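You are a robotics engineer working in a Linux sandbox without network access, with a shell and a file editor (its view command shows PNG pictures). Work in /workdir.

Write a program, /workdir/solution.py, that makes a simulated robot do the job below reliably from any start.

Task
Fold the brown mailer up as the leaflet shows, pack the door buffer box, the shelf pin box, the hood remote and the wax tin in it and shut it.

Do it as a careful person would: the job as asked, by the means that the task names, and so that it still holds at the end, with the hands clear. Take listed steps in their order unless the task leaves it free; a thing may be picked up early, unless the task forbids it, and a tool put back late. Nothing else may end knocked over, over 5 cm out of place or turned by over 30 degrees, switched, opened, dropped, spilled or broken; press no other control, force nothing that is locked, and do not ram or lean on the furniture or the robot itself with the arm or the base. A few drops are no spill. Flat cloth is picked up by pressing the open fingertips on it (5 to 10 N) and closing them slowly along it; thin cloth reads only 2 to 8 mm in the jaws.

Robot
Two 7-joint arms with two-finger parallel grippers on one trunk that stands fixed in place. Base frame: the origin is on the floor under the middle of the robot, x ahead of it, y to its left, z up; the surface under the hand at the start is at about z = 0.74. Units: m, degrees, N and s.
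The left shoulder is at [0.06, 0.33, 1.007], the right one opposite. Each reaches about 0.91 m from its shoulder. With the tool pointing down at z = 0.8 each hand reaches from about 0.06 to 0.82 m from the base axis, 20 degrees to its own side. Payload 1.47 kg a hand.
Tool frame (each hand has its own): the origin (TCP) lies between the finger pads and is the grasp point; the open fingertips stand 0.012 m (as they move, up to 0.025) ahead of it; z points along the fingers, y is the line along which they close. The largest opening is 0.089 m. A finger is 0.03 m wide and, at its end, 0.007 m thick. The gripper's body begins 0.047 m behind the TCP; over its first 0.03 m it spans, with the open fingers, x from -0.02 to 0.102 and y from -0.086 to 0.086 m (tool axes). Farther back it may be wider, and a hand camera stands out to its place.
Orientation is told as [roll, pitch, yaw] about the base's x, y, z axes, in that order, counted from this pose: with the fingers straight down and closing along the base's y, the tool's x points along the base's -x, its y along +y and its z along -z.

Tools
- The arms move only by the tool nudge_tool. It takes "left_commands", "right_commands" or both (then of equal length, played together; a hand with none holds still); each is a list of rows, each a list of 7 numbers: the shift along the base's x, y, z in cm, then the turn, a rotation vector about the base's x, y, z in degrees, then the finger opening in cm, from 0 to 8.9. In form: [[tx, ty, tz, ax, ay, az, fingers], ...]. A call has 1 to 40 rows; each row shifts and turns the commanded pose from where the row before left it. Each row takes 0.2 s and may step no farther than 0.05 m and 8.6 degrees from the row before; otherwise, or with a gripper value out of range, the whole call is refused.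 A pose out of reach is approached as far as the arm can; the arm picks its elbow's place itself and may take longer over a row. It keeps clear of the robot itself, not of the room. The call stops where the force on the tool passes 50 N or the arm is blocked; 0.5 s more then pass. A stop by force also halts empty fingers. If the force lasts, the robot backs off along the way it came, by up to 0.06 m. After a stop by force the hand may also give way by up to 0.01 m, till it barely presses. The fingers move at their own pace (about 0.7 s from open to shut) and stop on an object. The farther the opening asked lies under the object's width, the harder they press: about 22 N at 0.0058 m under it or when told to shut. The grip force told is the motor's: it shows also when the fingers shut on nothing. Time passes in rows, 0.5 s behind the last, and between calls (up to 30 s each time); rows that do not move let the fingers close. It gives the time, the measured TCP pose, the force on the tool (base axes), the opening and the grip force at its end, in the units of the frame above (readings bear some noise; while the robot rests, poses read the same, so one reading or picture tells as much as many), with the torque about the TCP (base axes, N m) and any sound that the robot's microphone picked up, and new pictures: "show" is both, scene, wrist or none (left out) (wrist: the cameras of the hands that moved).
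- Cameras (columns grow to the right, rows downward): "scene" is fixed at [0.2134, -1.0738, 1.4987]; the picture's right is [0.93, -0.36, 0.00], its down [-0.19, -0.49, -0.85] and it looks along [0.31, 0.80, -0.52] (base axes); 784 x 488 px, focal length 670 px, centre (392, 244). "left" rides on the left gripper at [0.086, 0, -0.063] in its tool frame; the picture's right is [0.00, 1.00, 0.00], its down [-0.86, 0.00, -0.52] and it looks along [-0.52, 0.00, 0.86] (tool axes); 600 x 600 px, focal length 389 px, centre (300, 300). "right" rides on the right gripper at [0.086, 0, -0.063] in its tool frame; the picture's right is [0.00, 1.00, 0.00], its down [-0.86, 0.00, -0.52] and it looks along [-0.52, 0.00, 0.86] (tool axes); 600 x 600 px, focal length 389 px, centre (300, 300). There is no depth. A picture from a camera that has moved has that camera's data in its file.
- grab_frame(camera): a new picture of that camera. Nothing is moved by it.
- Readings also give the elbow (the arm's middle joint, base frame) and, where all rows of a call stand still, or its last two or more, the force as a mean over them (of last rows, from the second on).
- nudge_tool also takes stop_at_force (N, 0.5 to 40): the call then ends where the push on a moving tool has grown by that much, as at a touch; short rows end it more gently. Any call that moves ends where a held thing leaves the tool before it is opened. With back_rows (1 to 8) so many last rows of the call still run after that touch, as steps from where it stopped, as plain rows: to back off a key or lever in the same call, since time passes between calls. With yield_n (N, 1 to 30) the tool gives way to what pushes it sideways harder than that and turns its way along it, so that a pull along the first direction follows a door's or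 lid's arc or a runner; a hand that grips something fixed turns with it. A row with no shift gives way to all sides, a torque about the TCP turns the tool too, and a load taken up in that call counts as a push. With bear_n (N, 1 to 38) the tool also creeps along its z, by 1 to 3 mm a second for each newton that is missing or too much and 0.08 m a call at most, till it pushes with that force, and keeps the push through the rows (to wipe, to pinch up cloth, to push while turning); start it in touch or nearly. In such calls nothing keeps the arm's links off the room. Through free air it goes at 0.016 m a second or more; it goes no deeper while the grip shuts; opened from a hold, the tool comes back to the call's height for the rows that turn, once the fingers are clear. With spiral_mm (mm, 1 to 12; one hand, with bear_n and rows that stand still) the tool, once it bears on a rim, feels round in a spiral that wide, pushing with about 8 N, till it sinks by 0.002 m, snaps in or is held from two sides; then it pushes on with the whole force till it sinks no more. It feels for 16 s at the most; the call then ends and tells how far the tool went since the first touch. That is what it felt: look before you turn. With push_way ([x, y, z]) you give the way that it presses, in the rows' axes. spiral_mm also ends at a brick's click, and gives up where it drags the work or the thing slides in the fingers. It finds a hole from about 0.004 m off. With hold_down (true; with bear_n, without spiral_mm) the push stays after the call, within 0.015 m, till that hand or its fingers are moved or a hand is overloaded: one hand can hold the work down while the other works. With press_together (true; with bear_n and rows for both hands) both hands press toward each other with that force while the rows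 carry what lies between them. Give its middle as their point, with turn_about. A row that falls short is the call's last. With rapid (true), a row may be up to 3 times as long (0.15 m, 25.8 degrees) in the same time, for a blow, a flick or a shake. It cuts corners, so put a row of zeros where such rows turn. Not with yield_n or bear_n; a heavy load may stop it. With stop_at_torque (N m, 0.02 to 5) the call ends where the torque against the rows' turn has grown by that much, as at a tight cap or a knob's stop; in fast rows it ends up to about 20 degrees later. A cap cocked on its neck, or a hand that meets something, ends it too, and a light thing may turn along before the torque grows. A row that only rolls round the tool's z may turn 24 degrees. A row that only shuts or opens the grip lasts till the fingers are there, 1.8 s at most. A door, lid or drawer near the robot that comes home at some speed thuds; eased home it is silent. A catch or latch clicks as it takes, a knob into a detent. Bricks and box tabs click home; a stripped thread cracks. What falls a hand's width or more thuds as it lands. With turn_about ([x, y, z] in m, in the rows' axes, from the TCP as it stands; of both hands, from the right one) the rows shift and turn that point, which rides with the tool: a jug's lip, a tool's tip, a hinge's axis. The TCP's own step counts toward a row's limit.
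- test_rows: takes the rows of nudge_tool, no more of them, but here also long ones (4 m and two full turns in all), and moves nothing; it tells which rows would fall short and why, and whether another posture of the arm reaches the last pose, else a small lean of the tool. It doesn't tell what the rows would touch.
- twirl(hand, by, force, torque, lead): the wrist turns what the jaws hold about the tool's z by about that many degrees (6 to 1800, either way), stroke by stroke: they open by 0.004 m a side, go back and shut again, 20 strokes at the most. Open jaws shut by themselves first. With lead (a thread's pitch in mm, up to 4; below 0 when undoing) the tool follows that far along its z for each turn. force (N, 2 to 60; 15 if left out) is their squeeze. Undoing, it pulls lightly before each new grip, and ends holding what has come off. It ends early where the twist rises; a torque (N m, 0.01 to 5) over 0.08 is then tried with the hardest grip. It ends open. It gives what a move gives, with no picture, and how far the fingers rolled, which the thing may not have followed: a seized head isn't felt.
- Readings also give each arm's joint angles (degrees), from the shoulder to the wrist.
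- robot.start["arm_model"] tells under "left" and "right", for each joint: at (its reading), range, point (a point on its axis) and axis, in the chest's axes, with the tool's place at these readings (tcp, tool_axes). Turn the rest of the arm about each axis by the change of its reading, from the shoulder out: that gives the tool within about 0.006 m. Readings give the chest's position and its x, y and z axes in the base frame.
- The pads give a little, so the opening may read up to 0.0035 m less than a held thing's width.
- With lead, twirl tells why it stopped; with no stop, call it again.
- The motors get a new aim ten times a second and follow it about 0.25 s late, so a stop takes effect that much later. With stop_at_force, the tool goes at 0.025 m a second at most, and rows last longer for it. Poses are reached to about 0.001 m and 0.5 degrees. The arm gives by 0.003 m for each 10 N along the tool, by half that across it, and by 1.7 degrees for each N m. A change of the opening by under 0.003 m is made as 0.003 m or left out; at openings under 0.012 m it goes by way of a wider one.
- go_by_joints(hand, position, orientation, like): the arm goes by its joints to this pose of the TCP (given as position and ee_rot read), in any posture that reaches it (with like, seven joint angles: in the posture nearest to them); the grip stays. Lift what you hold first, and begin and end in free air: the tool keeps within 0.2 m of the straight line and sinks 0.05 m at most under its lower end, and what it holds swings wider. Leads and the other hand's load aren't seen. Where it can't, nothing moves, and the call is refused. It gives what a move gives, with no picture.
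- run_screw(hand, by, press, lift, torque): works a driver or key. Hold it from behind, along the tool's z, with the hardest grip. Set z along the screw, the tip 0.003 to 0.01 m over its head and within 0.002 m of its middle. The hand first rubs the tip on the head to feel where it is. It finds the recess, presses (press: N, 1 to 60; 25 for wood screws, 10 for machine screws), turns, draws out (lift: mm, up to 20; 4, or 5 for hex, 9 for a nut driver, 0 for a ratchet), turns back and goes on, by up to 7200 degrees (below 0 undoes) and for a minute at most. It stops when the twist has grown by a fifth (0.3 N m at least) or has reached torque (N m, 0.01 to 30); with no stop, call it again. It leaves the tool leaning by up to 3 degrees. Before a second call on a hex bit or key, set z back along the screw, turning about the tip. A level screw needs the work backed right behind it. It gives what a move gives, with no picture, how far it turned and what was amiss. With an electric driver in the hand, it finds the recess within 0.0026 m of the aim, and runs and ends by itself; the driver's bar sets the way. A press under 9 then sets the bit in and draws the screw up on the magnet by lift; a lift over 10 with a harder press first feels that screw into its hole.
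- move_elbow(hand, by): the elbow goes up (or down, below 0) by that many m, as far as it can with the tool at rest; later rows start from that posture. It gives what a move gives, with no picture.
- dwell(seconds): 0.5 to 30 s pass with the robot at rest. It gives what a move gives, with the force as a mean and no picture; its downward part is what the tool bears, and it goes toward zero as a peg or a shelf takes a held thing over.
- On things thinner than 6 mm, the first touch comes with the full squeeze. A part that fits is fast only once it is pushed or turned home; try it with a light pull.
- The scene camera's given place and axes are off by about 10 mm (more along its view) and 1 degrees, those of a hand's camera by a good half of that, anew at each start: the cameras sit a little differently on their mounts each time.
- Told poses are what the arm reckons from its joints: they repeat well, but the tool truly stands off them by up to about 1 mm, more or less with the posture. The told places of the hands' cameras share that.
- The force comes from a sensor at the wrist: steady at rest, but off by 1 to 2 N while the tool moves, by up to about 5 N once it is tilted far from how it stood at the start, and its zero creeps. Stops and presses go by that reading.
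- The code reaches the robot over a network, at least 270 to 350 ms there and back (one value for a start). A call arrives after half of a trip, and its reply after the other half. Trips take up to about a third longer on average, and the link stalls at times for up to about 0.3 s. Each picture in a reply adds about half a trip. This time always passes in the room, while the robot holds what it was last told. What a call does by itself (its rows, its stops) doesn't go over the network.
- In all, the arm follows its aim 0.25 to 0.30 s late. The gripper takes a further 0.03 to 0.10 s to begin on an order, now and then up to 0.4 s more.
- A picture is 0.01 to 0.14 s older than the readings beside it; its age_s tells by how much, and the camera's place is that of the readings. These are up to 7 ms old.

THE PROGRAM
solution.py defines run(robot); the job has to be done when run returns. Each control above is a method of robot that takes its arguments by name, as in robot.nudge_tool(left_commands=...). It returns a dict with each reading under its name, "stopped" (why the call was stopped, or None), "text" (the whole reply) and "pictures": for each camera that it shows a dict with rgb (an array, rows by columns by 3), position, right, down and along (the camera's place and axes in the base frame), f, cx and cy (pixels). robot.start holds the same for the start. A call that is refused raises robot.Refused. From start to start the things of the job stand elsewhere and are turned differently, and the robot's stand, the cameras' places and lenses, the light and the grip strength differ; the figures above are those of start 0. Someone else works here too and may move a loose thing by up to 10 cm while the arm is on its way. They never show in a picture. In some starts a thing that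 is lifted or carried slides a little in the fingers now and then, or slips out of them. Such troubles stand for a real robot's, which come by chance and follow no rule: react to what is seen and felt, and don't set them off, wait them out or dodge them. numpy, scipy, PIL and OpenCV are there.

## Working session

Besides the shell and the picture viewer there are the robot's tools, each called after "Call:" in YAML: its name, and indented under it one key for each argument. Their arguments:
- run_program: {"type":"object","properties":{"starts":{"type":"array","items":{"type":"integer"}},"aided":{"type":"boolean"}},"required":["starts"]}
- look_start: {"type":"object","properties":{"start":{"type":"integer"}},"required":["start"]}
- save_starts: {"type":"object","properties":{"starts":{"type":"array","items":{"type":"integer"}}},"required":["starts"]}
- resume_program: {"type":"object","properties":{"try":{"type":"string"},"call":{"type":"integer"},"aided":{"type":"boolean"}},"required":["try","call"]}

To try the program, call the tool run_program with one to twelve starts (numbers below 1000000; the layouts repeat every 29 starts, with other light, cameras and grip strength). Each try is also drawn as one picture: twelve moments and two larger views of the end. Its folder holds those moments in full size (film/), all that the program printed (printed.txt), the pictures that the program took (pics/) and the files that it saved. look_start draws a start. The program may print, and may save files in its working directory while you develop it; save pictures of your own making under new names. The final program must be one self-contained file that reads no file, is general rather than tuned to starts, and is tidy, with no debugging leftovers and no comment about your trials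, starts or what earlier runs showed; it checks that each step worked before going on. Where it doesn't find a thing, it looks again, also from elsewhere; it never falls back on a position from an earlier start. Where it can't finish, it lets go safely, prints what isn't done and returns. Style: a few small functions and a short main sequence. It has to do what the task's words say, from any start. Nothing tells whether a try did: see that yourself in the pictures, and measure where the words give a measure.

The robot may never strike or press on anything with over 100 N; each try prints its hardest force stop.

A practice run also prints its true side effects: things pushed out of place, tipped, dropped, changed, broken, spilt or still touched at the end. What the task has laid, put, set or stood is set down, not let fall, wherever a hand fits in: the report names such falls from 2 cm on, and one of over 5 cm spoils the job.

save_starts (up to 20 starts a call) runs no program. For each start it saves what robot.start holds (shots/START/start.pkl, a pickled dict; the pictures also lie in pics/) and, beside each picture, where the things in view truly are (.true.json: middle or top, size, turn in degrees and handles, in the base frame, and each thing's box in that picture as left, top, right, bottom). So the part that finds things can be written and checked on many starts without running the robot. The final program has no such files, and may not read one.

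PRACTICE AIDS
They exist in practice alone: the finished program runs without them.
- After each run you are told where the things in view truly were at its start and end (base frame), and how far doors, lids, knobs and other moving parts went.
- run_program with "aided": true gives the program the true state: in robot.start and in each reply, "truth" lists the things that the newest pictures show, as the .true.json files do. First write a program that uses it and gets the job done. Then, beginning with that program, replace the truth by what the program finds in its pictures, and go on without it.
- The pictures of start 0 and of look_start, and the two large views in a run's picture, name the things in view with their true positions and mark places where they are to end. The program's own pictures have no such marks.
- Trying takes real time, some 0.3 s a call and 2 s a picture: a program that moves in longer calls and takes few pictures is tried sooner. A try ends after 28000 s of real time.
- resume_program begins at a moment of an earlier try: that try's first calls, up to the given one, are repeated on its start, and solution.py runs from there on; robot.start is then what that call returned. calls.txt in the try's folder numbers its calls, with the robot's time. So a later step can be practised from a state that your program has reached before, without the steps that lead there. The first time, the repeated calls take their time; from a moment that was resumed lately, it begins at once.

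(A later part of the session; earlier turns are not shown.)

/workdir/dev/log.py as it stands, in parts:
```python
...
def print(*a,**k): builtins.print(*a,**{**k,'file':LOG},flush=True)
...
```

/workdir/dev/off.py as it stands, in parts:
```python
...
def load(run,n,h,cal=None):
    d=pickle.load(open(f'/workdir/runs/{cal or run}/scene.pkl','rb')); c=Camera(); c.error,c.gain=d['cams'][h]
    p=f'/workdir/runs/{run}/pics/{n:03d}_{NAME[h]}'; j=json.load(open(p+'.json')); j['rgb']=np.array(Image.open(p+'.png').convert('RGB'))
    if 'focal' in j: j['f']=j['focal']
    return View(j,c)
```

```bash
cd /workdir; ls runs/099_start717; ls runs/099_start717/pics | wc -l; ls runs/099_start717/film; tail -110 runs/099_start717/calls.txt | cut -c1-200
```

```text
calls.txt
film
film.png
pics
printed.txt
solution.py
174
00_0s.png
01_50s.png
02_102s.png
03_147s.png
04_213s.png
05_335s.png
06_462s.png
07_723s.png
08_847s.png
09_997s.png
10_1235s.png
11_1416s.png
434 1118.9 s nudge_tool
435 1121.8 s nudge_tool
436 1126.2 s nudge_tool
437 1134.6 s nudge_tool
438 1135.8 s nudge_tool
439 1138.6 s nudge_tool
440 1140.0 s nudge_tool
441 1141.8 s nudge_tool
442 1143.8 s nudge_tool
443 1152.2 s nudge_tool
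444 1156.0 s go_by_joints
445 1156.3 s grab_frame
446 1156.8 s grab_frame
447 1166.3 s nudge_tool
448 1168.4 s nudge_tool
449 1169.4 s nudge_tool
450 1171.9 s nudge_tool
451 1173.0 s nudge_tool
452 1175.8 s nudge_tool
453 1178.7 s nudge_tool
454 1184.8 s nudge_tool
455 1188.2 s nudge_tool
456 1189.5 s nudge_tool
457 1190.8 s nudge_tool
458 1192.7 s nudge_tool
459 1201.6 s nudge_tool
460 1204.6 s go_by_joints
461 1204.9 s grab_frame
462 1205.4 s grab_frame
463 1212.7 s nudge_tool
464 1214.8 s nudge_tool
465 1216.0 s nudge_tool
466 1218.7 s nudge_tool
467 1219.8 s nudge_tool
468 1223.2 s nudge_tool
469 1226.7 s nudge_tool
470 1227.9 s nudge_tool
471 1235.2 s nudge_tool
472 1236.9 s nudge_tool
473 1239.5 s nudge_tool
474 1241.3 s nudge_tool
475 1243.2 s nudge_tool
476 1249.8 s nudge_tool
477 1250.1 s grab_frame
478 1250.6 s grab_frame
479 1254.4 s nudge_tool
480 1256.6 s nudge_tool
481 1257.7 s nudge_tool
482 1260.2 s nudge_tool
483 1261.2 s nudge_tool
484 1264.1 s nudge_tool
485 1267.5 s nudge_tool
486 1272.2 s nudge_tool
487 1278.9 s nudge_tool
488 1282.6 s nudge_tool
489 1285.6 s nudge_tool
490 1287.5 s nudge_tool
491 1289.7 s nudge_tool
492 1292.2 s nudge_tool
493 1295.7 s nudge_tool
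494 1297.2 s nudge_tool
495 1299.1 s nudge_tool
496 1303.3 s nudge_tool
497 1303.6 s grab_frame
498 1304.1 s grab_frame
499 1307.8 s nudge_tool
500 1310.7 s nudge_tool
501 1311.7 s nudge_tool
502 1314.2 s nudge_tool
503 1315.2 s nudge_tool
504 1318.1 s nudge_tool
505 1321.6 s nudge_tool
506 1325.6 s nudge_tool
507 1331.1 s nudge_tool
508 1332.2 s nudge_tool
509 1334.9 s nudge_tool
510 1338.3 s nudge_tool
511 1339.6 s nudge_tool
512 1343.0 s nudge_tool
513 1345.1 s nudge_tool
514 1347.4 s nudge_tool
515 1350.5 s nudge_tool
516 1352.2 s nudge_tool
517 1354.8 s nudge_tool
518 1358.5 s nudge_tool
519 1358.8 s grab_frame
520 1359.3 s grab_frame
521 1363.9 s nudge_tool
522 1366.1 s nudge_tool
523 1367.2 s nudge_tool
524 1368.6 s nudge_tool
525 1369.7 s nudge_tool
526 1372.6 s nudge_tool
527 1376.2 s nudge_tool
528 1380.2 s nudge_tool
529 1386.1 s nudge_tool
530 1388.7 s nudge_tool
531 1390.0 s nudge_tool
532 1393.4 s nudge_tool
533 1395.3 s nudge_tool
534 1397.2 s nudge_tool
535 1399.7 s nudge_tool
536 1402.5 s nudge_tool
537 1404.4 s nudge_tool
538 1406.0 s nudge_tool
539 1409.5 s nudge_tool
540 1409.8 s grab_frame
541 1410.3 s grab_frame
542 1413.3 s nudge_tool
543 1415.6 s nudge_tool
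```

View /workdir/runs/099_start717/film.png

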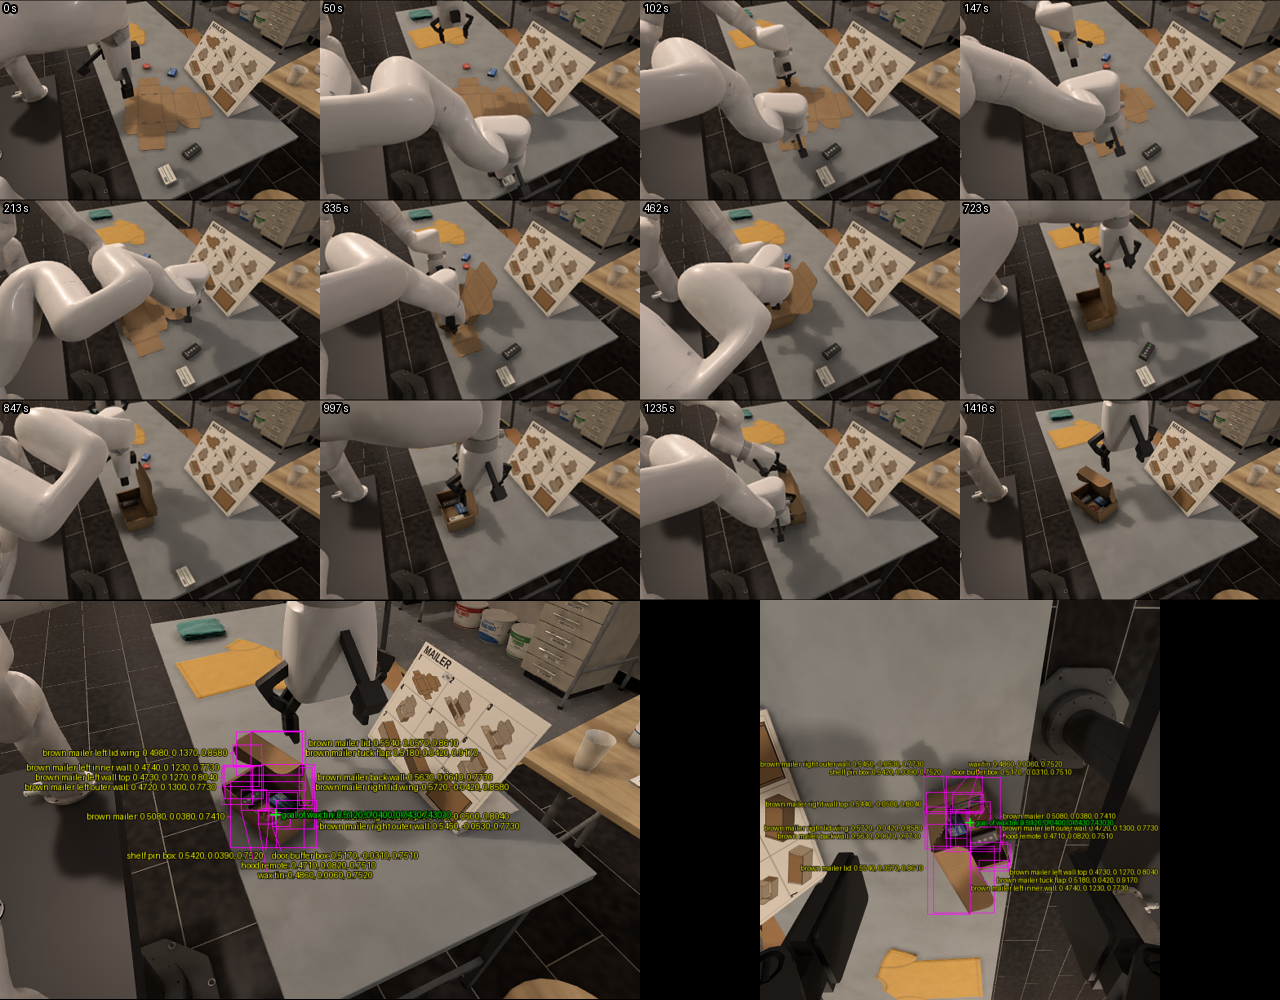

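```bash
cd /workdir; ls runs/099_start717/pics | grep png | tail -24 | tr '\n' ' '; echo; cat dev/mont.py; cat dev/off.py; ls runs/099_start716/pics | grep png | tail -16 | tr '\n' ' '; echo;  ls runs/099_start721/pics | grep png | tr '\n' ' '
```

```text
422_left.png 424_left.png 440_left.png 443_left.png 444_right.png 446_left.png 448_left.png 461_left.png 464_left.png 465_right.png 483_left.png 484_right.png 501_left.png 502_right.png 518_left.png 519_right.png 535_left.png 536_right.png 556_left.png 557_right.png 578_left.png 579_right.png 600_left.png 601_right.png 
import sys
from PIL import Image, ImageDraw
# mont.py out ncols scale files...
out,n,k=sys.argv[1],int(sys.argv[2]),float(sys.argv[3]); fs=sys.argv[4:]
ims=[Image.open(f).convert('RGB') for f in fs]
ims=[im.resize((int(im.width*k),int(im.height*k)),Image.LANCZOS) for im in ims]
W=max(i.width for i in ims);H=max(i.height for i in ims)
M=Image.new('RGB',(W*n,H*((len(ims)+n-1)//n)))
for i,im in enumerate(ims):
    ImageDraw.Draw(im).text((3,3),fs[i].split('/')[-1][:-4],fill=(255,255,0)); M.paste(im,((i%n)*W,(i//n)*H))
M.save(out)
import sys,json,pickle,glob
from PIL import Image
exec(''.join(open(f).read() for f in sorted(glob.glob('/workdir/src/*.py'))))
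np.set_printoptions(precision=2,suppress=True,linewidth=200)
Frame.__repr__ = lambda s: f'F({s.x:.1f},{s.y:.1f},{s.yaw:.1f})'
def load(run,n,h,cal=None):
    d=pickle.load(open(f'/workdir/runs/{cal or run}/scene.pkl','rb')); c=Camera(); c.error,c.gain=d['cams'][h]
    p=f'/workdir/runs/{run}/pics/{n:03d}_{NAME[h]}'; j=json.load(open(p+'.json')); j['rgb']=np.array(Image.open(p+'.png').convert('RGB'))
    if 'focal' in j: j['f']=j['focal']
    return View(j,c)
467_left.png 468_right.png 470_left.png 472_left.png 484_left.png 488_left.png 489_right.png 505_left.png 506_right.png 521_left.png 522_right.png 538_left.png 539_right.png 558_left.png 559_right.png 561_right.png 
000_left.png 000_right.png 000_scene.png 007_left.png 008_right.png 011_left.png 012_right.png 014_left.png 016_right.png 019_right.png 021_right.png 033_right.png 035_right.png 039_left.png 042_left.png 053_left.png 056_left.png 060_left.png 062_left.png 074_left.png 077_left.png 092_left.png 093_right.png 106_left.png 108_right.png 120_left.png 121_right.png 133_left.png 134_right.png 145_left.png 147_right.png 163_left.png 164_right.png 197_left.png 198_right.png 213_left.png 214_right.png 233_left.png 234_right.png 253_left.png 254_right.png 289_left.png 294_left.png 295_left.png 297_left.png 299_left.png 326_left.png 327_right.png 383_left.png 384_right.png 386_right.png 388_right.png 404_right.png 407_left.png 408_right.png 410_right.png 413_right.png 423_right.png 425_left.png 426_right.png 429_left.png 430_right.png 433_left.png 434_right.png 445_right.png 448_left.png 449_right.png 461_right.png 463_left.png 464_right.png 476_right.png 479_left.png 480_right.png 482_left.png 484_left.png 499_left.png 501_left.png 502_right.png 514_right.png 516_left.png 517_right.png 529_right.png 532_left.png 533_right.png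 545_right.png 548_left.png 549_right.png 551_left.png 553_left.png 569_left.png 570_right.png 572_left.png 573_right.png 575_left.png 577_left.png 592_left.png 593_right.png 595_left.png 596_right.png 598_left.png 600_left.png 614_left.png 615_right.png 617_left.png 618_right.png 620_left.png 622_left.png 637_left.png 638_right.png 640_left.png 641_right.png 643_left.png 645_left.png 659_left.png 660_right.png 663_left.png 664_right.png 666_left.png 668_left.png 679_left.png 681_left.png 682_right.png 694_right.png 696_left.png 697_right.png 708_right.png 711_left.png 712_right.png 724_right.png 727_left.png 728_right.png 745_left.png 746_right.png 761_left.png 762_right.png 779_left.png 780_right.png 798_left.png 799_right.png 801_right.png 822_left.png 823_right.png 825_right.png 845_left.png 846_right.png 848_right.png 
```

```bash
cd /workdir; P=runs/099_start717/pics; python3 dev/mont.py dev/v.png 4 0.62 $P/464_left.png $P/465_right.png $P/483_left.png $P/484_right.png $P/501_left.png $P/502_right.png $P/518_left.png $P/519_right.png $P/535_left.png $P/536_right.png $P/556_left.png $P/557_right.png; cat $P/535_left.json | head -c 600
```

```text
{"position": [0.5381, 0.3241, 1.1462], "right": [0.9999, 0.0101, 0.0052], "down": [0.0061, -0.8567, 0.5157], "along": [0.0096, -0.5157, -0.8567], "f": 389.2, "cx": 300.0, "cy": 300.0, "age_s": 0.025}
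```

View /workdir/dev/v.png

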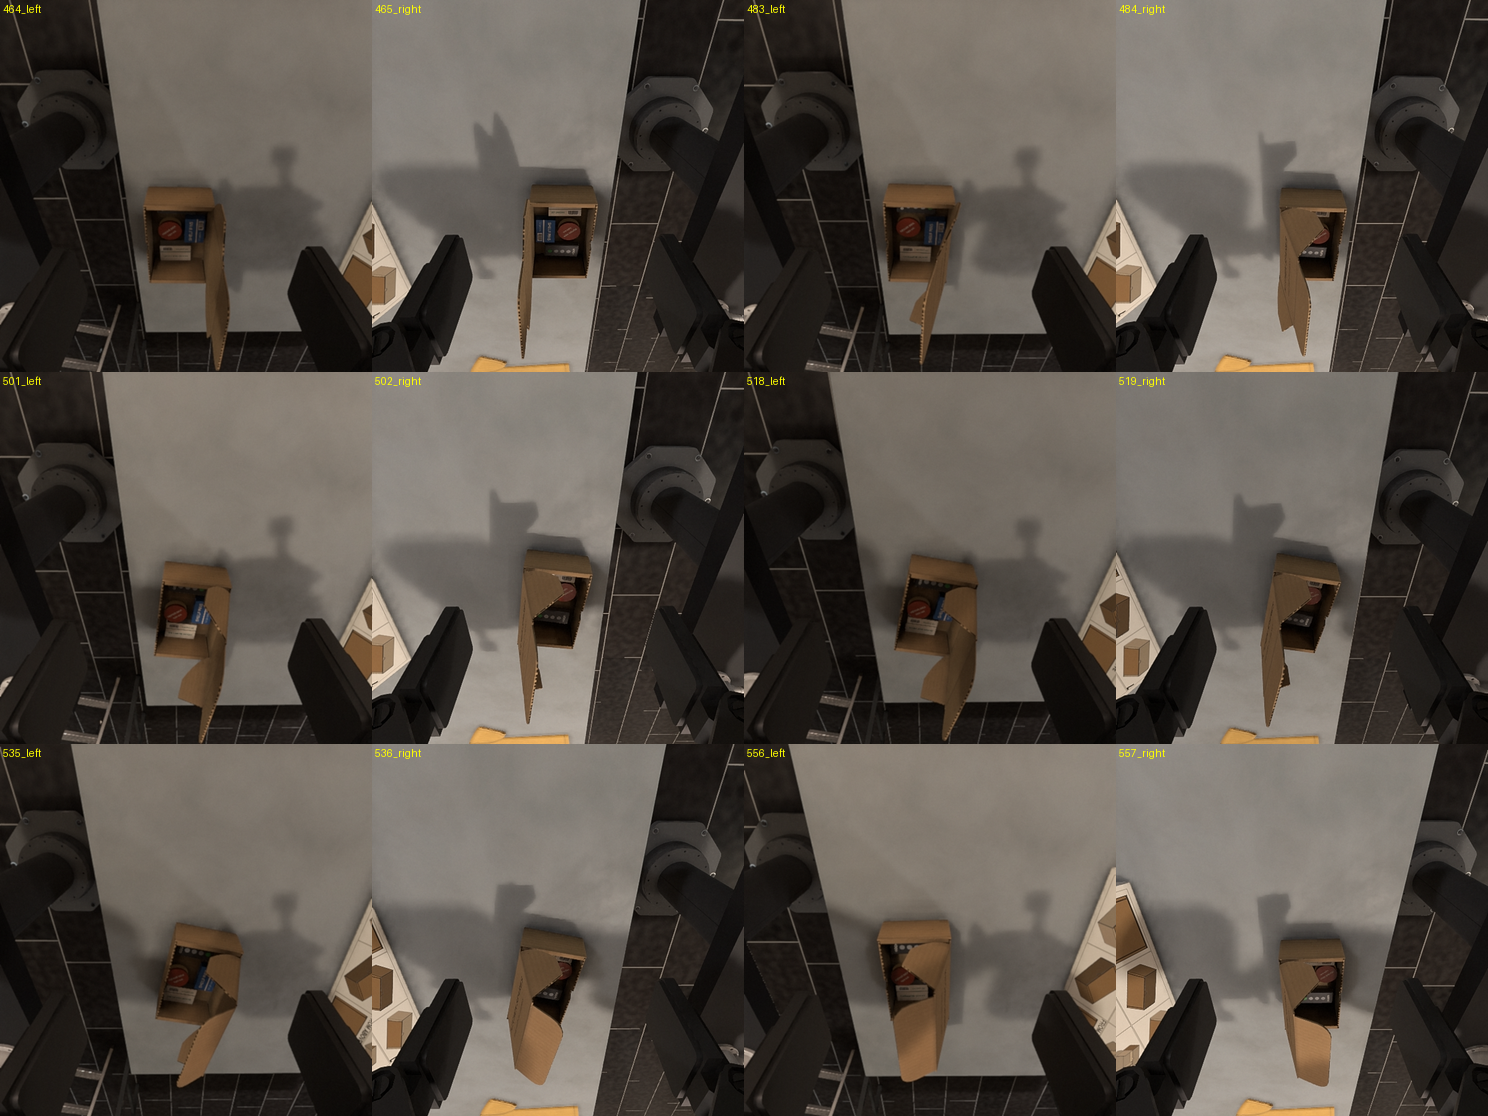

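```bash
cd /workdir; P=runs/099_start716/pics; Q=runs/099_start721/pics; cat > dev/crop.py <<'EOF'
import sys
from PIL import Image, ImageDraw
out,n=sys.argv[1],int(sys.argv[2]); fs=sys.argv[3:]; S=370
M=Image.new('RGB',(S*n,S*((len(fs)+n-1)//n)))
for i,f in enumerate(fs):
    f,*b=f.split(':'); b=tuple(map(int,b)) if b else (150,240,300)
    im=Image.open(f).convert('RGB').crop((b[0],b[1],b[0]+b[2],b[1]+b[2])).resize((S,S),Image.LANCZOS).point(lambda x:min(255,int(x*1.35)))
    ImageDraw.Draw(im).text((3,3),f.split('/')[-3][-3:]+' '+f.split('/')[-1][:-4],fill=(255,255,0)); M.paste(im,((i%n)*S,(i//n)*S))
M.save(out)
EOF
python3 dev/crop.py dev/v.png 4 $P/484_left.png:100:100:400 $P/488_left.png $P/489_right.png $P/561_right.png:100:100:400 $Q/679_left.png:100:100:400 $Q/681_left.png $Q/724_right.png:100:100:400 $Q/727_left.png $Q/728_right.png $Q/798_left.png $Q/801_right.png:100:100:400 $Q/848_right.png:100:100:400
```

```text
(no output)
```

View /workdir/dev/v.png

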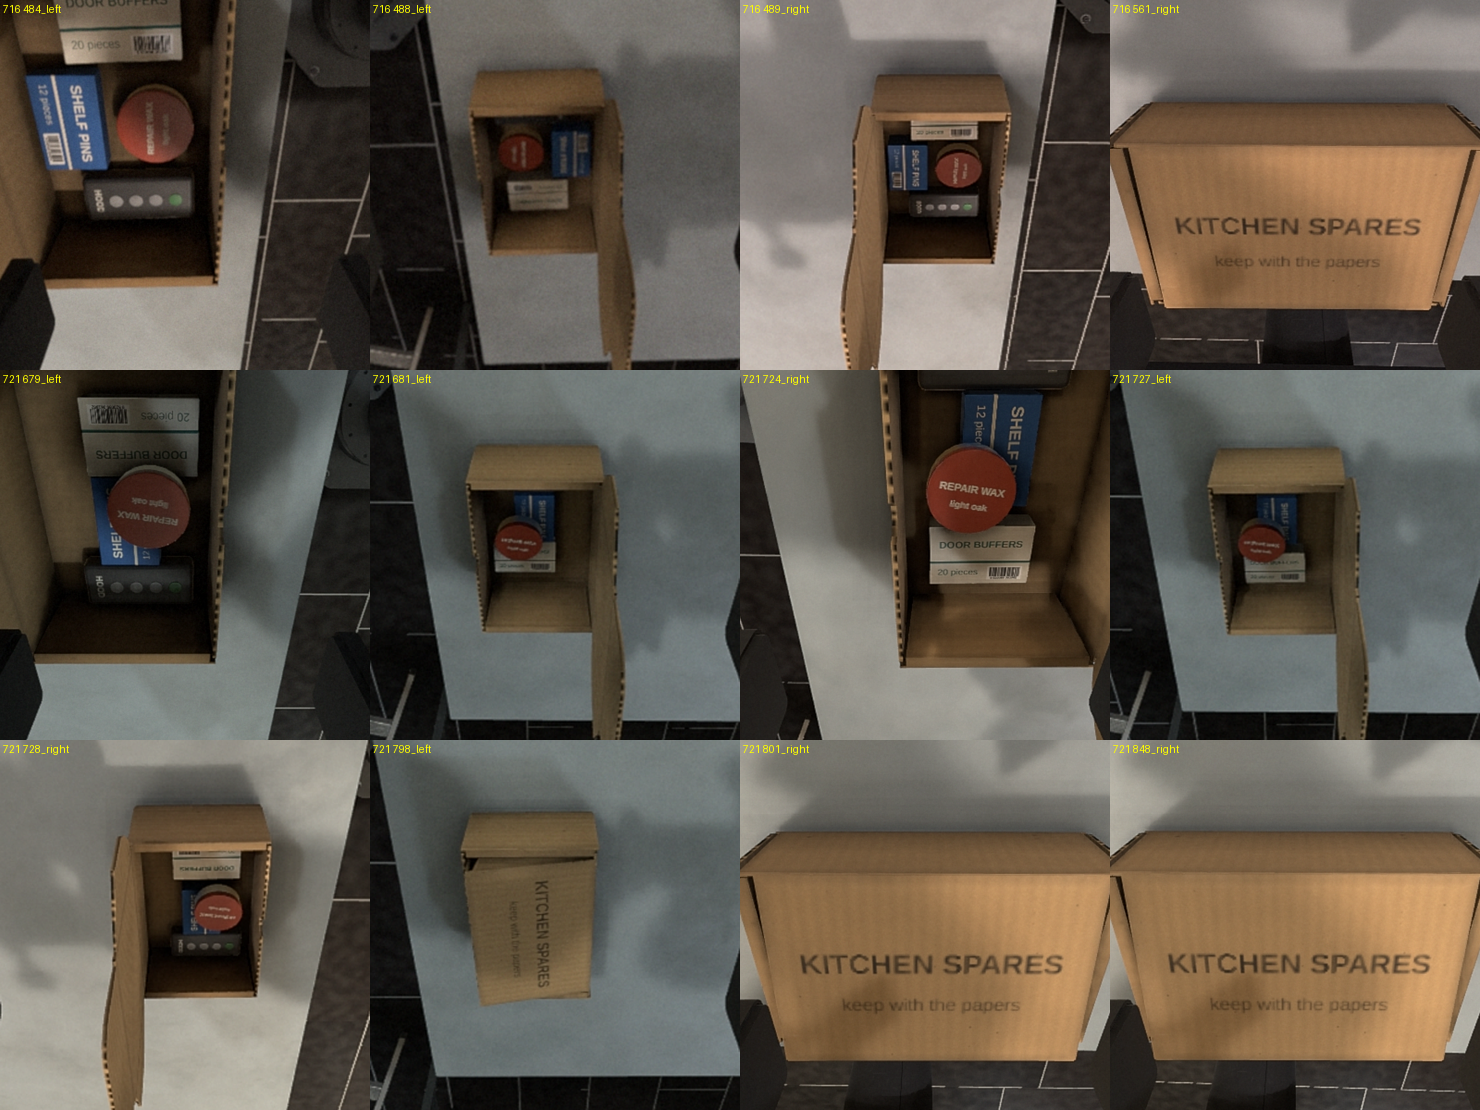

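```bash
cd /workdir; Q=runs/099_start721/pics; L=""; for n in 386_right 388_right 404_right 410_right 413_right 423_right 425_left 429_left 433_left 445_right 461_right 476_right 482_left 484_left 499_left 514_right 529_right 545_right 551_left 553_left 569_left 575_left 577_left 592_left 598_left 600_left 614_left 620_left 622_left 637_left 643_left 645_left 659_left 666_left 668_left 679_left; do L="$L $Q/$n.png"; done; python3 dev/mont.py dev/v.png 6 0.42 $L; cat src/e_things.py
```

```text
# ---------------------------------------------------------------- handling the things

LANE = 280  # this far beside the mailer's middle a hand can turn without meeting the standing lid


def reach_of(h, point):
    return np.linalg.norm((point - shoulder(h))[..., :2], axis=-1)


def side_of(scene, thing):
    return LEFT if thing.frame.y > scene.frame.world(MIDDLE)[1] else RIGHT


def grasp_of(h, thing, height=4):
    """The pose that takes the thing: across its width, or leaning back from it where it lies far off."""
    at = thing.frame.origin
    away, lean = azimuth_of(at - shoulder(h)), ramp(reach_of(h, at), [FAR, 700, 820, 860], [0, 10, 26, 34])
    if thing.round:
        camera, width = away if lean else h * 90, thing.width
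    elif lean:
        quarters = round((away - thing.frame.yaw) / 90)
        camera, width = thing.frame.yaw + 90 * quarters, (thing.width, thing.length)[quarters % 2]
        lean /= np.sqrt(cos(camera - away))
    else:
        camera, width = -h * (-135 + (-h * thing.frame.yaw + 135) % 180), thing.width
    return BASE.pose(vec(*at[:2], thing.floor + height + 13 * sin(lean)), attitude(camera, lean, camera + 180), width)


def lane(scene, h, pose, height):
    """The pose moved out beside the mailer, where the hand passes the standing lid."""
    u, v, _ = scene.frame.local(pose.at)
    if scene.folds['back'] > 45:
        v = h * max(h * v, LANE)
    return pose._replace(at=scene.frame.world((u, v, height)))


def crowded(scene, thing):
    """Whether the thing lies too near the box or its lid for the hand to take it."""
    u, v, _ = scene.frame.local(thing.frame.origin)
    return scene.folds['back'] > 45 and (np.hypot(u - 59, max(abs(v) - 141, 0)) < 108 or abs(u) < 90 and abs(v) < 185)


def hemmed_in(scene, h, thing):
    """Whether another thing lies where a finger has to come down."""
    _, axes, width = grasp_of(h, thing)
    fingers = thing.frame.origin + [axes @ (x, s * (width / 2 + 18), 0) for x in (-9, 9) for s in BOTH]
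    return any((abs(other.frame.local(fingers)[:, :2]) < vec(other.length, other.width) / 2 + 8).all(1).any()
               for other in scene.things.values() if other is not thing)


def hover_over(bot, scene, h, name):
    """Go over the thing and look at it, till it is seen where it was expected. Tells whether it was."""
    for height in (140, 70, 70, 70):
        before = scene.things[name]
        if crowded(scene, before):
            break
        hover = grasp_of(h, before).opened(OPEN).shifted(height * UP)
        bot.travel({h: [lane(scene, h, hover, 170), hover] if height > 70 else [hover]})
        thing = search_thing(name, [bot.view(h)], around(before.frame, 180, 3))
        if thing is None:
            break
        scene.things[name] = thing
        if height == 70 and np.linalg.norm(thing.frame.origin - before.frame.origin) < 15:
            return True
    return False


def leave(bot, scene, h):
    """Take the empty hand up from a thing on the table and back beside the mailer."""
    risen = bot.aim[h].at_height(170)
    bot.travel({h: [risen, lane(scene, h, risen, 170)]})


def slide(bot, h, thing, by, attitudes):
    """Slide the thing under a fingertip that bears lightly on its top, from one attitude to another."""
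    middle = BASE.local(thing.frame.origin) + (thing.floor + KINDS[thing.name].height + 4) * UP
    top, end = BASE.pose(middle, attitudes[0]), BASE.pose(middle + by, attitudes[1])
    bot.move(h, top.at_height(bot.aim[h].at[2] - TABLE), top.shifted(70 * UP))
    if bot.move(h, top.shifted(8 * UP), stop_at_force=3):
        height = bot.touch(h, top)
        bot.move(h, *4 * [bot.aim[h]], end.shifted(height * UP), step=6, turn=3, bear_n=4, push_way=[0, 0, -1])
    bot.let_up([h], 110)


def pull_out(bot, scene, h, thing):
    """Draw a thing away from the box, the hand leaning clear of the wall and the wing."""
    frame = scene.frame
    u, v, _ = frame.local(thing.frame.origin)
    park(bot, frame, {h: h * 90}, 190, 0)
    slide(bot, h, thing, frame.axes @ (0, h * (LANE - 15) - v, 0),
          2 * [frame.axes @ attitude(h * 90, 25, h * (105 if u < 59 else 70))])


def draw_apart(bot, scene, h, thing):
    """Slide a thing away from a neighbour that leaves the fingers no room."""
    spot = free_spot(scene, h, thing, work_zone(scene.frame, scene.goal))
    slide(bot, h, thing, spot - thing.frame.origin, 2 * [grasp_of(h, thing).axes])


def close_on(bot, h, grasp):
    """Come down round a thing and grip it. Tells whether the fingers hold something of its width."""
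    wide = grasp.opened(min(grasp.width + 24, OPEN))
    bot.travel({h: [wide.shifted(28 * UP)]})
    if bot.move(h, wide, step=5, stop_at_force=8) and abs(bot.grip(h, grasp.width - 7) - grasp.width + 1) < 3.5:
        return True
    bot.grip(h, wide.width)
    return False


def pick(bot, scene, name, height=4):
    """Close a hand on the thing. Gives that hand and the thing as it lay."""
    for _ in range(6):
        h = side_of(scene, scene.things[name])
        if crowded(scene, scene.things[name]):
            pull_out(bot, scene, h, scene.things[name])
        elif hover_over(bot, scene, h, name):
            thing = scene.things[name]
            if hemmed_in(scene, h, thing):
                draw_apart(bot, scene, h, thing)
            elif close_on(bot, h, grasp_of(h, thing, height)):
                return h, thing
        leave(bot, scene, h)
        scene.search(name)
    raise Failed(f'the {name} could not be taken')


def holds(bot, h):
    return bot.pose(h).width > bot.aim[h].width + 2


def lower(bot, h, pose):
    """Lower what the hand holds till it stands. Tells how high above the pose that was."""
    bot.move(h, pose.shifted(-5 * UP), step=4, stop_at_force=3)
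    return bot.pose(h).at[2] - pose.at[2]


def room_for(thing, blocked):
    """For each cell of DESK, how far the thing would lie from the blocked cells if it were there."""
    stamp = around(BASE, 48, DESK.step).footprint(Thing(thing.name, Frame(0, 0, thing.frame.yaw)))
    return distance_from(cv2.dilate(np.uint8(blocked), stamp))


def free_spot(scene, h, thing, zone):
    """The nearest place on the hand's side where the thing is out of the way and easy to take."""
    others = sum(DESK.footprint(other) for other in scene.things.values() if other.name != thing.name)
    room = np.min([room_for(thing, zone) - 11, room_for(thing, ~scene.table), room_for(thing, others) - 12,
                   FAR - 10 - reach_of(h, DESK.points), h * scene.goal.local(DESK.points)[..., 1]], 0)
    if room.max() <= 0:
        raise Failed(f'there is no room for the {thing.name}')
    way = np.linalg.norm(DESK.points - thing.frame.origin, axis=2)
    cost = np.where(room > 0, way - 30 * np.minimum(room, 19), np.inf)
    return DESK.points[np.unravel_index(cost.argmin(), cost.shape)]


def put_aside(bot, scene, h, thing, zone):
    """Carry the thing that the hand has closed on to a free spot."""
    name, spot = thing.name, free_spot(scene, h, thing, zone)
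    goal = bot.aim[h].shifted(spot - thing.frame.origin)
    if bot.move(h, bot.aim[h].shifted(24 * UP), goal.shifted(24 * UP), goal.shifted(8 * UP), step=25) and holds(bot, h):
        lower(bot, h, goal)
    bot.grip(h, min(goal.width + 27, OPEN))
    bot.shift(h, 40 * UP)
    scene.things[name] = Thing(name, Frame(*(spot + bot.aim[h].at - goal.at)[:2], thing.frame.yaw))
    found = hover_over(bot, scene, h, name)
    leave(bot, scene, h)
    if not found:
        scene.search(name)


def in_the_way(scene, zone):
    """The names of the things that lie in the zone or too far off."""
    return [name for name, thing in scene.things.items() if not thing.floor and (
        distance_from(zone)[DESK.footprint(thing) > 0].min() < 7
        or reach_of(side_of(scene, thing), thing.frame.origin) > FAR)]


def clear_away(bot, scene, goal):
    zone = work_zone(scene.frame, goal)
    until(lambda: not in_the_way(scene, zone),
          lambda: put_aside(bot, scene, *pick(bot, scene, in_the_way(scene, zone)[0]), zone), 'making room', 10)


# ---------------------------------------------------------------- bringing the blank to the table's edge

CREEP = 1.2  # fingertips that drag the card go this much farther than it does


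def work_place(scene):
    """Where the blank is folded: square to the table, its front wall over the edge and its lid in reach."""
    edge = scene.edge
    u = np.clip(510 - edge.x, 52, 95)
    right_end = edge.local(DESK.points[scene.table])[:, 1].min()
    v = np.clip(edge.local(scene.frame.origin)[1], max(right_end + LANE + 65, -60), 50)
    return Frame(*edge.world((u, min(v, ramp(edge.x + u, [490, 510, 540], [50, 0, -100])), 0))[:2], edge.yaw)


def stroke(frame, goal, share=1.0):
    """Where the blank is after this share of one stroke toward the goal."""
    yaw = frame.yaw + share * np.clip(wrap(goal.yaw - frame.yaw), -50, 50)
    middle = (1 - share) * frame.world(MIDDLE) + share * goal.world(MIDDLE)
    return Frame(*(middle - rot(UP, yaw) @ MIDDLE)[:2], yaw)


def work_zone(frame, goal):
    """The cells of DESK that the blank sweeps on its way, and those that the hands need round it."""
    u, v, _ = np.moveaxis(goal.local(DESK.points), 2, 0)
    zone = (abs(u) < 35) & (abs(v) < 320) | (abs(u - 255) < 60) & (abs(v + 130) < 40)
    zone |= np.hypot(u - 59, np.maximum(abs(v) - 141, 0)) < 85
    for _ in range(4):
        for share in np.linspace(0, 1, 20):
            zone |= DESK.footprint(Mailer(stroke(frame, goal, share))) > 0
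        frame = stroke(frame, goal)
    return zone


def in_place(scene):
    u, v, _ = scene.goal.local(scene.frame.origin)
    return -8 < u < 6 and abs(v) < 10 and abs(wrap(scene.frame.yaw - scene.goal.yaw)) < 2.5


def drag_points(scene):
    """For each hand the middle of a small flap that stays on the table, in reach and well to its side."""
    frames = [stroke(scene.frame, scene.goal, share) for share in (0, CREEP / 2, CREEP)]
    spots = [vec(u, s * v, 0) for u, v in ((-90, 120), (0, 130), (0, 198), (90, 120), (185, 112)) for s in BOTH]

    def margin(pair):
        left, right = (np.array([frame.world(spot) for frame in frames]) for spot in pair)
        return min(*(left - right)[:, 1] / 2 - 80, *scene.edge.local(np.r_[left, right])[:, 0],
                   *730 - reach_of(LEFT, left), *730 - reach_of(RIGHT, right))

    return dict(zip(BOTH, max(permutations(spots, 2), key=margin)))


def drag(bot, scene):
    """Slide the blank under two fingertips by one stroke."""
    clear_away(bot, scene, scene.goal)
    points = drag_points(scene)

    def pose(h, share, z=0):
        point = stroke(scene.frame, scene.goal, share).world(points[h])
        return BASE.pose(BASE.local(point) + (z + 7) * UP, attitude(h * 90, 15, h * 100))

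    bot.travel({h: [pose(h, 0).at_height(bot.aim[h].at[2] - TABLE), pose(h, 0, 20)] for h in BOTH})
    heights = {h: bot.touch(h, pose(h, 0)) for h in BOTH}
    count = int(max(np.linalg.norm(pose(h, CREEP).at - pose(h, 0).at) for h in BOTH) / 7) + 2
    shares = [0, 0, 0, 0, *np.linspace(0, CREEP, min(count, 35))]
    bot.move_both({h: [pose(h, k, heights[h]) for k in shares] for h in BOTH}, bear_n=9)
    bot.let_up(BOTH, 60)
    scene.mailer = Mailer(stroke(scene.frame, scene.goal))
    scene.check()
```

View /workdir/dev/v.png

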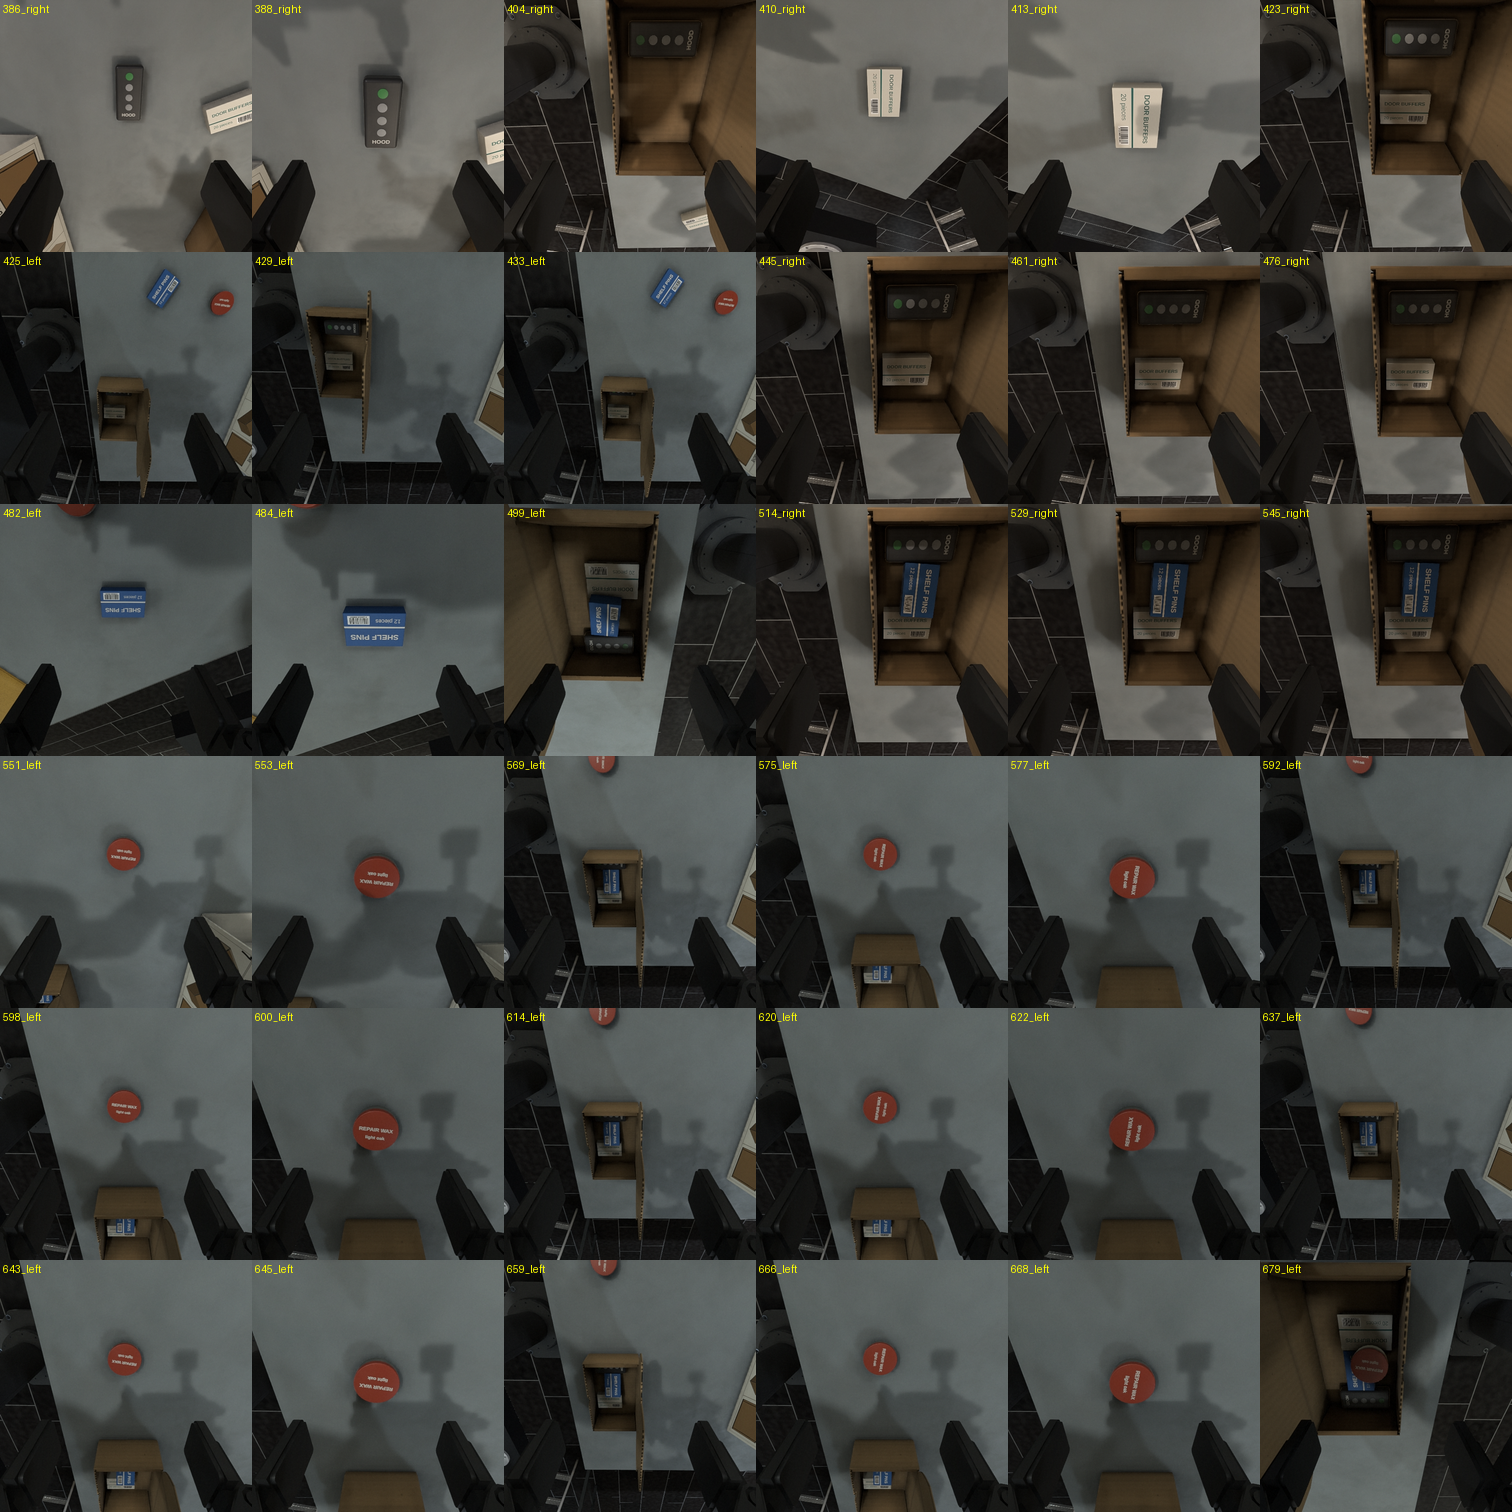

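```bash
cd /workdir; for f in $(grep -l put_right runs/*/log.txt | tail -14); do echo "--- $f"; grep -B1 -A3 "put_right" $f | grep -E "put_right|in box" | cut -c1-150; done 2>/dev/null | tail -70; grep -n "put_right" -A0 runs/098_start669/trace.txt | cut -c1-220; grep -E "slide<" runs/098_start669/trace.txt | cut -c1-200
```

```text
--- runs/059_start29/log.txt
  in box shelf pin box 3 [6.2 7.2] (array([ 7.7,  6. , 12. ]), 89.0, 0)
== 77 put_right shelf pin box t=750
  in box shelf pin box 3 [8.3 6.3] (array([ 9.8,  6.5, 12. ]), 89.0, 0)
--- runs/061_start126/log.txt
  in box shelf pin box 3 [-12.9   9.2] (array([-13.2,   7.8,  12. ]), 91.0, 0)
== 350 put_right shelf pin box t=890
  in box shelf pin box 3 [-11.6   8.1] (array([-11.3,   8.2,  12. ]), 80.0, 0)
--- runs/068_start419/log.txt
  in box shelf pin box 3 [ 0.1 26. ] (array([-2.7, 20. , 21. ]), 88.0, 19)
== 352 put_right shelf pin box t=855
  in box shelf pin box 3 [14.3 15.6] (array([16.1, 16.6, 12. ]), 92.0, 0)
== 366 put_right hood remote t=907
  in box hood remote 3 [ 2.  68.2] (array([ 2.3, 69.7, 11. ]), 88.0, 0)
== 381 put_right hood remote t=961
  in box wax tin 3 [-22.6  12. ] (array([-21.8,   5.5,  21. ]), -124.0, 26)
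== 417 put_right shelf pin box t=1087
  in box shelf pin box 3 [16.3 13.9] (array([17.7, 14.9, 12. ]), 91.0, 0)
== 432 put_right hood remote t=1139
  in box hood remote 3 [ 4.1 55.3] (array([ 4.5, 57.3, 11. ]), 90.0, 0)
== 447 put_right hood remote t=1193
--- runs/081_start609/log.txt
  in box wax tin 3 [-22.    1.9] (array([-21.4,   3.7,  12. ]), -124.0, 0)
== 338 put_right door buffer box t=849
  in box door buffer box 3 [ -6.8 -61. ] (array([ -5.5, -58.5,  11. ]), -179.0, 0)
== 352 put_right door buffer box t=895
  in box door buffer box 3 [ -5.9 -60. ] (array([ -5.3, -58.8,  11. ]), -179.0, 0)
--- runs/098_start669/log.txt
  in box wax tin 3 [-21.1   5.5] (array([-20.2,   4.8,  12. ]), -150.0, 0)
== 376 put_right hood remote t=918
  in box hood remote 3 [-5.4 59.9] (array([-4.2, 59.2, 11. ]), 88.0, 0)
321:378 t939 slide<put_right |R [-5.3 67.5 94.1] F[0.1 -0.1 1.] w0 q[42 22 -2 110 15 41 -150] T[0.9 -0.7] 0.3 toL=93 iL=86 oL=90 feL=90 beL=90 f=89 b=89
322:379 t942 slide<put_right |R [-5.2 66.5 31.6] F[-0.3 0.1 0.7] w0 q[40 28 0 111 17 33 -152] T[0.9 -0.7] 0.3 toL=93 iL=86 oL=90 feL=90 beL=90 f=89 b=89 iR=86
--
325:382 t948 slide<put_right |R [-4.6 61.8 19.3] F[-0.7 1.1 4.7] w0 q[44 30 -3 110 15 35 -150] T[0.9 -0.7] 0.3 iL=86 oL=90 toL=93 feL=90 beL=90 f=89 b=89 iR=86
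--
328:385 t954 find_packed<put_right |R [-19.7 62.5 167.3] F[-0.4 -0.1 0.6] w0 q[43 15 -3 106 9 54 -143] T[0.9 -0.7] 0.3 toL=93 iL=86 feL=90 oL=90 beL=90 f=89 b=89
378 t939 slide<put_right |R [-5.3 67.5 94.1] F[0.1 -0.1 1.] w0 q[42 22 -2 110 15 41 -150] T[0.9 -0.7] 0.3 toL=93 iL=86 oL=90 feL=90 beL=90 f=89 b=89
379 t942 slide<put_right |R [-5.2 66.5 31.6] F[-0.3 0.1 0.7] w0 q[40 28 0 111 17 33 -152] T[0.9 -0.7] 0.3 toL=93 iL=86 oL=90 feL=90 beL=90 f=89 b=89 iR=86
382 t948 slide<put_right |R [-4.6 61.8 19.3] F[-0.7 1.1 4.7] w0 q[44 30 -3 110 15 35 -150] T[0.9 -0.7] 0.3 iL=86 oL=90 toL=93 feL=90 beL=90 f=89 b=89 iR=86
```

```bash
cd /workdir; python3 - <<'EOF'
import json,glob,numpy as np
for run,ns in (('721',[326,383,407,425,433,448,463,479,501,516,532,548,569,681,696,711,727,745,761,779,798]),('717',[424,443,464,483,501,518,535,556,578,600])):
  for n in ns:
    try: j=json.load(open(f'runs/099_start{run}/pics/{n:03d}_left.json')); print(run,n,j['position'])
    except Exception as e: print(run,n,'-')
EOF
sed -n '375,440p' runs/099_start721/calls.txt | tr '\n' ';'
```

```text
721 326 [0.4945, 0.3913, 1.0535]
721 383 [0.4967, 0.3906, 1.0535]
721 407 [0.497, 0.3898, 1.1436]
721 425 [0.4978, 0.389, 1.1433]
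721 433 [0.4983, 0.3876, 1.1432]
721 448 [0.4983, 0.3879, 1.1431]
721 463 [0.5051, 0.3743, 1.1435]
721 479 [0.5117, 0.3553, 1.143]
721 501 [0.519, 0.3368, 1.1432]
721 516 [0.5184, 0.3381, 1.1434]
721 532 [0.5259, 0.3252, 1.1436]
721 548 [0.5309, 0.3136, 1.1438]
721 569 [0.5602, 0.1998, 1.1209]
721 681 [0.5351, 0.3038, 1.1442]
721 696 [0.5351, 0.3035, 1.1442]
721 711 [0.5414, 0.2926, 1.1442]
721 727 [0.5461, 0.2819, 1.1442]
721 745 [0.5482, 0.2796, 1.1444]
721 761 [0.5474, 0.2786, 1.1422]
721 779 [0.5482, 0.2785, 1.1432]
721 798 [0.5467, 0.2793, 1.1455]
717 424 [0.7694, 0.3423, 0.8997]
717 443 [0.505, 0.3334, 1.1435]
717 464 [0.5065, 0.3338, 1.1434]
717 483 [0.5059, 0.3331, 1.144]
717 501 [0.4976, 0.3421, 1.1434]
717 518 [0.52, 0.3281, 1.1434]
717 535 [0.5381, 0.3241, 1.1462]
717 556 [0.5748, 0.3272, 1.1435]
717 578 [0.5664, 0.3551, 1.1409]
717 600 [0.531, 0.3708, 1.1444]
375 925.9 s grab_frame;376 933.3 s nudge_tool;377 935.0 s go_by_joints;378 935.4 s grab_frame;379 936.0 s grab_frame;380 947.2 s nudge_tool;381 947.6 s grab_frame;382 948.1 s grab_frame;383 957.1 s nudge_tool;384 959.9 s nudge_tool;385 963.2 s nudge_tool;386 964.4 s nudge_tool;387 966.8 s nudge_tool;388 969.9 s nudge_tool;389 971.7 s nudge_tool;390 974.7 s nudge_tool;391 976.4 s nudge_tool;392 979.8 s nudge_tool;393 980.2 s grab_frame;394 987.6 s nudge_tool;395 989.5 s go_by_joints;396 989.9 s grab_frame;397 990.5 s grab_frame;398 1004.4 s nudge_tool;399 1007.3 s nudge_tool;400 1010.7 s nudge_tool;401 1011.9 s nudge_tool;402 1014.4 s nudge_tool;403 1017.0 s nudge_tool;404 1019.1 s nudge_tool;405 1021.9 s nudge_tool;406 1023.6 s nudge_tool;407 1027.1 s nudge_tool;408 1027.5 s grab_frame;409 1035.0 s nudge_tool;410 1035.4 s grab_frame;411 1036.0 s grab_frame;412 1054.7 s nudge_tool;413 1057.4 s nudge_tool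;414 1060.7 s nudge_tool;415 1061.9 s nudge_tool;416 1064.4 s nudge_tool;417 1067.2 s nudge_tool;418 1069.1 s nudge_tool;419 1072.1 s nudge_tool;420 1073.8 s nudge_tool;421 1077.0 s nudge_tool;422 1077.5 s grab_frame;423 1084.8 s nudge_tool;424 1086.9 s go_by_joints;425 1087.3 s grab_frame;426 1087.9 s grab_frame;427 1102.7 s nudge_tool;428 1103.2 s grab_frame;429 1106.7 s nudge_tool;430 1107.0 s grab_frame;431 1110.9 s nudge_tool;432 1113.0 s nudge_tool;433 1115.2 s nudge_tool;434 1116.4 s nudge_tool;435 1121.5 s nudge_tool;436 1125.5 s nudge_tool;437 1130.7 s nudge_tool;438 1132.2 s nudge_tool;439 1133.4 s nudge_tool;440 1134.7 s nudge_tool;
```

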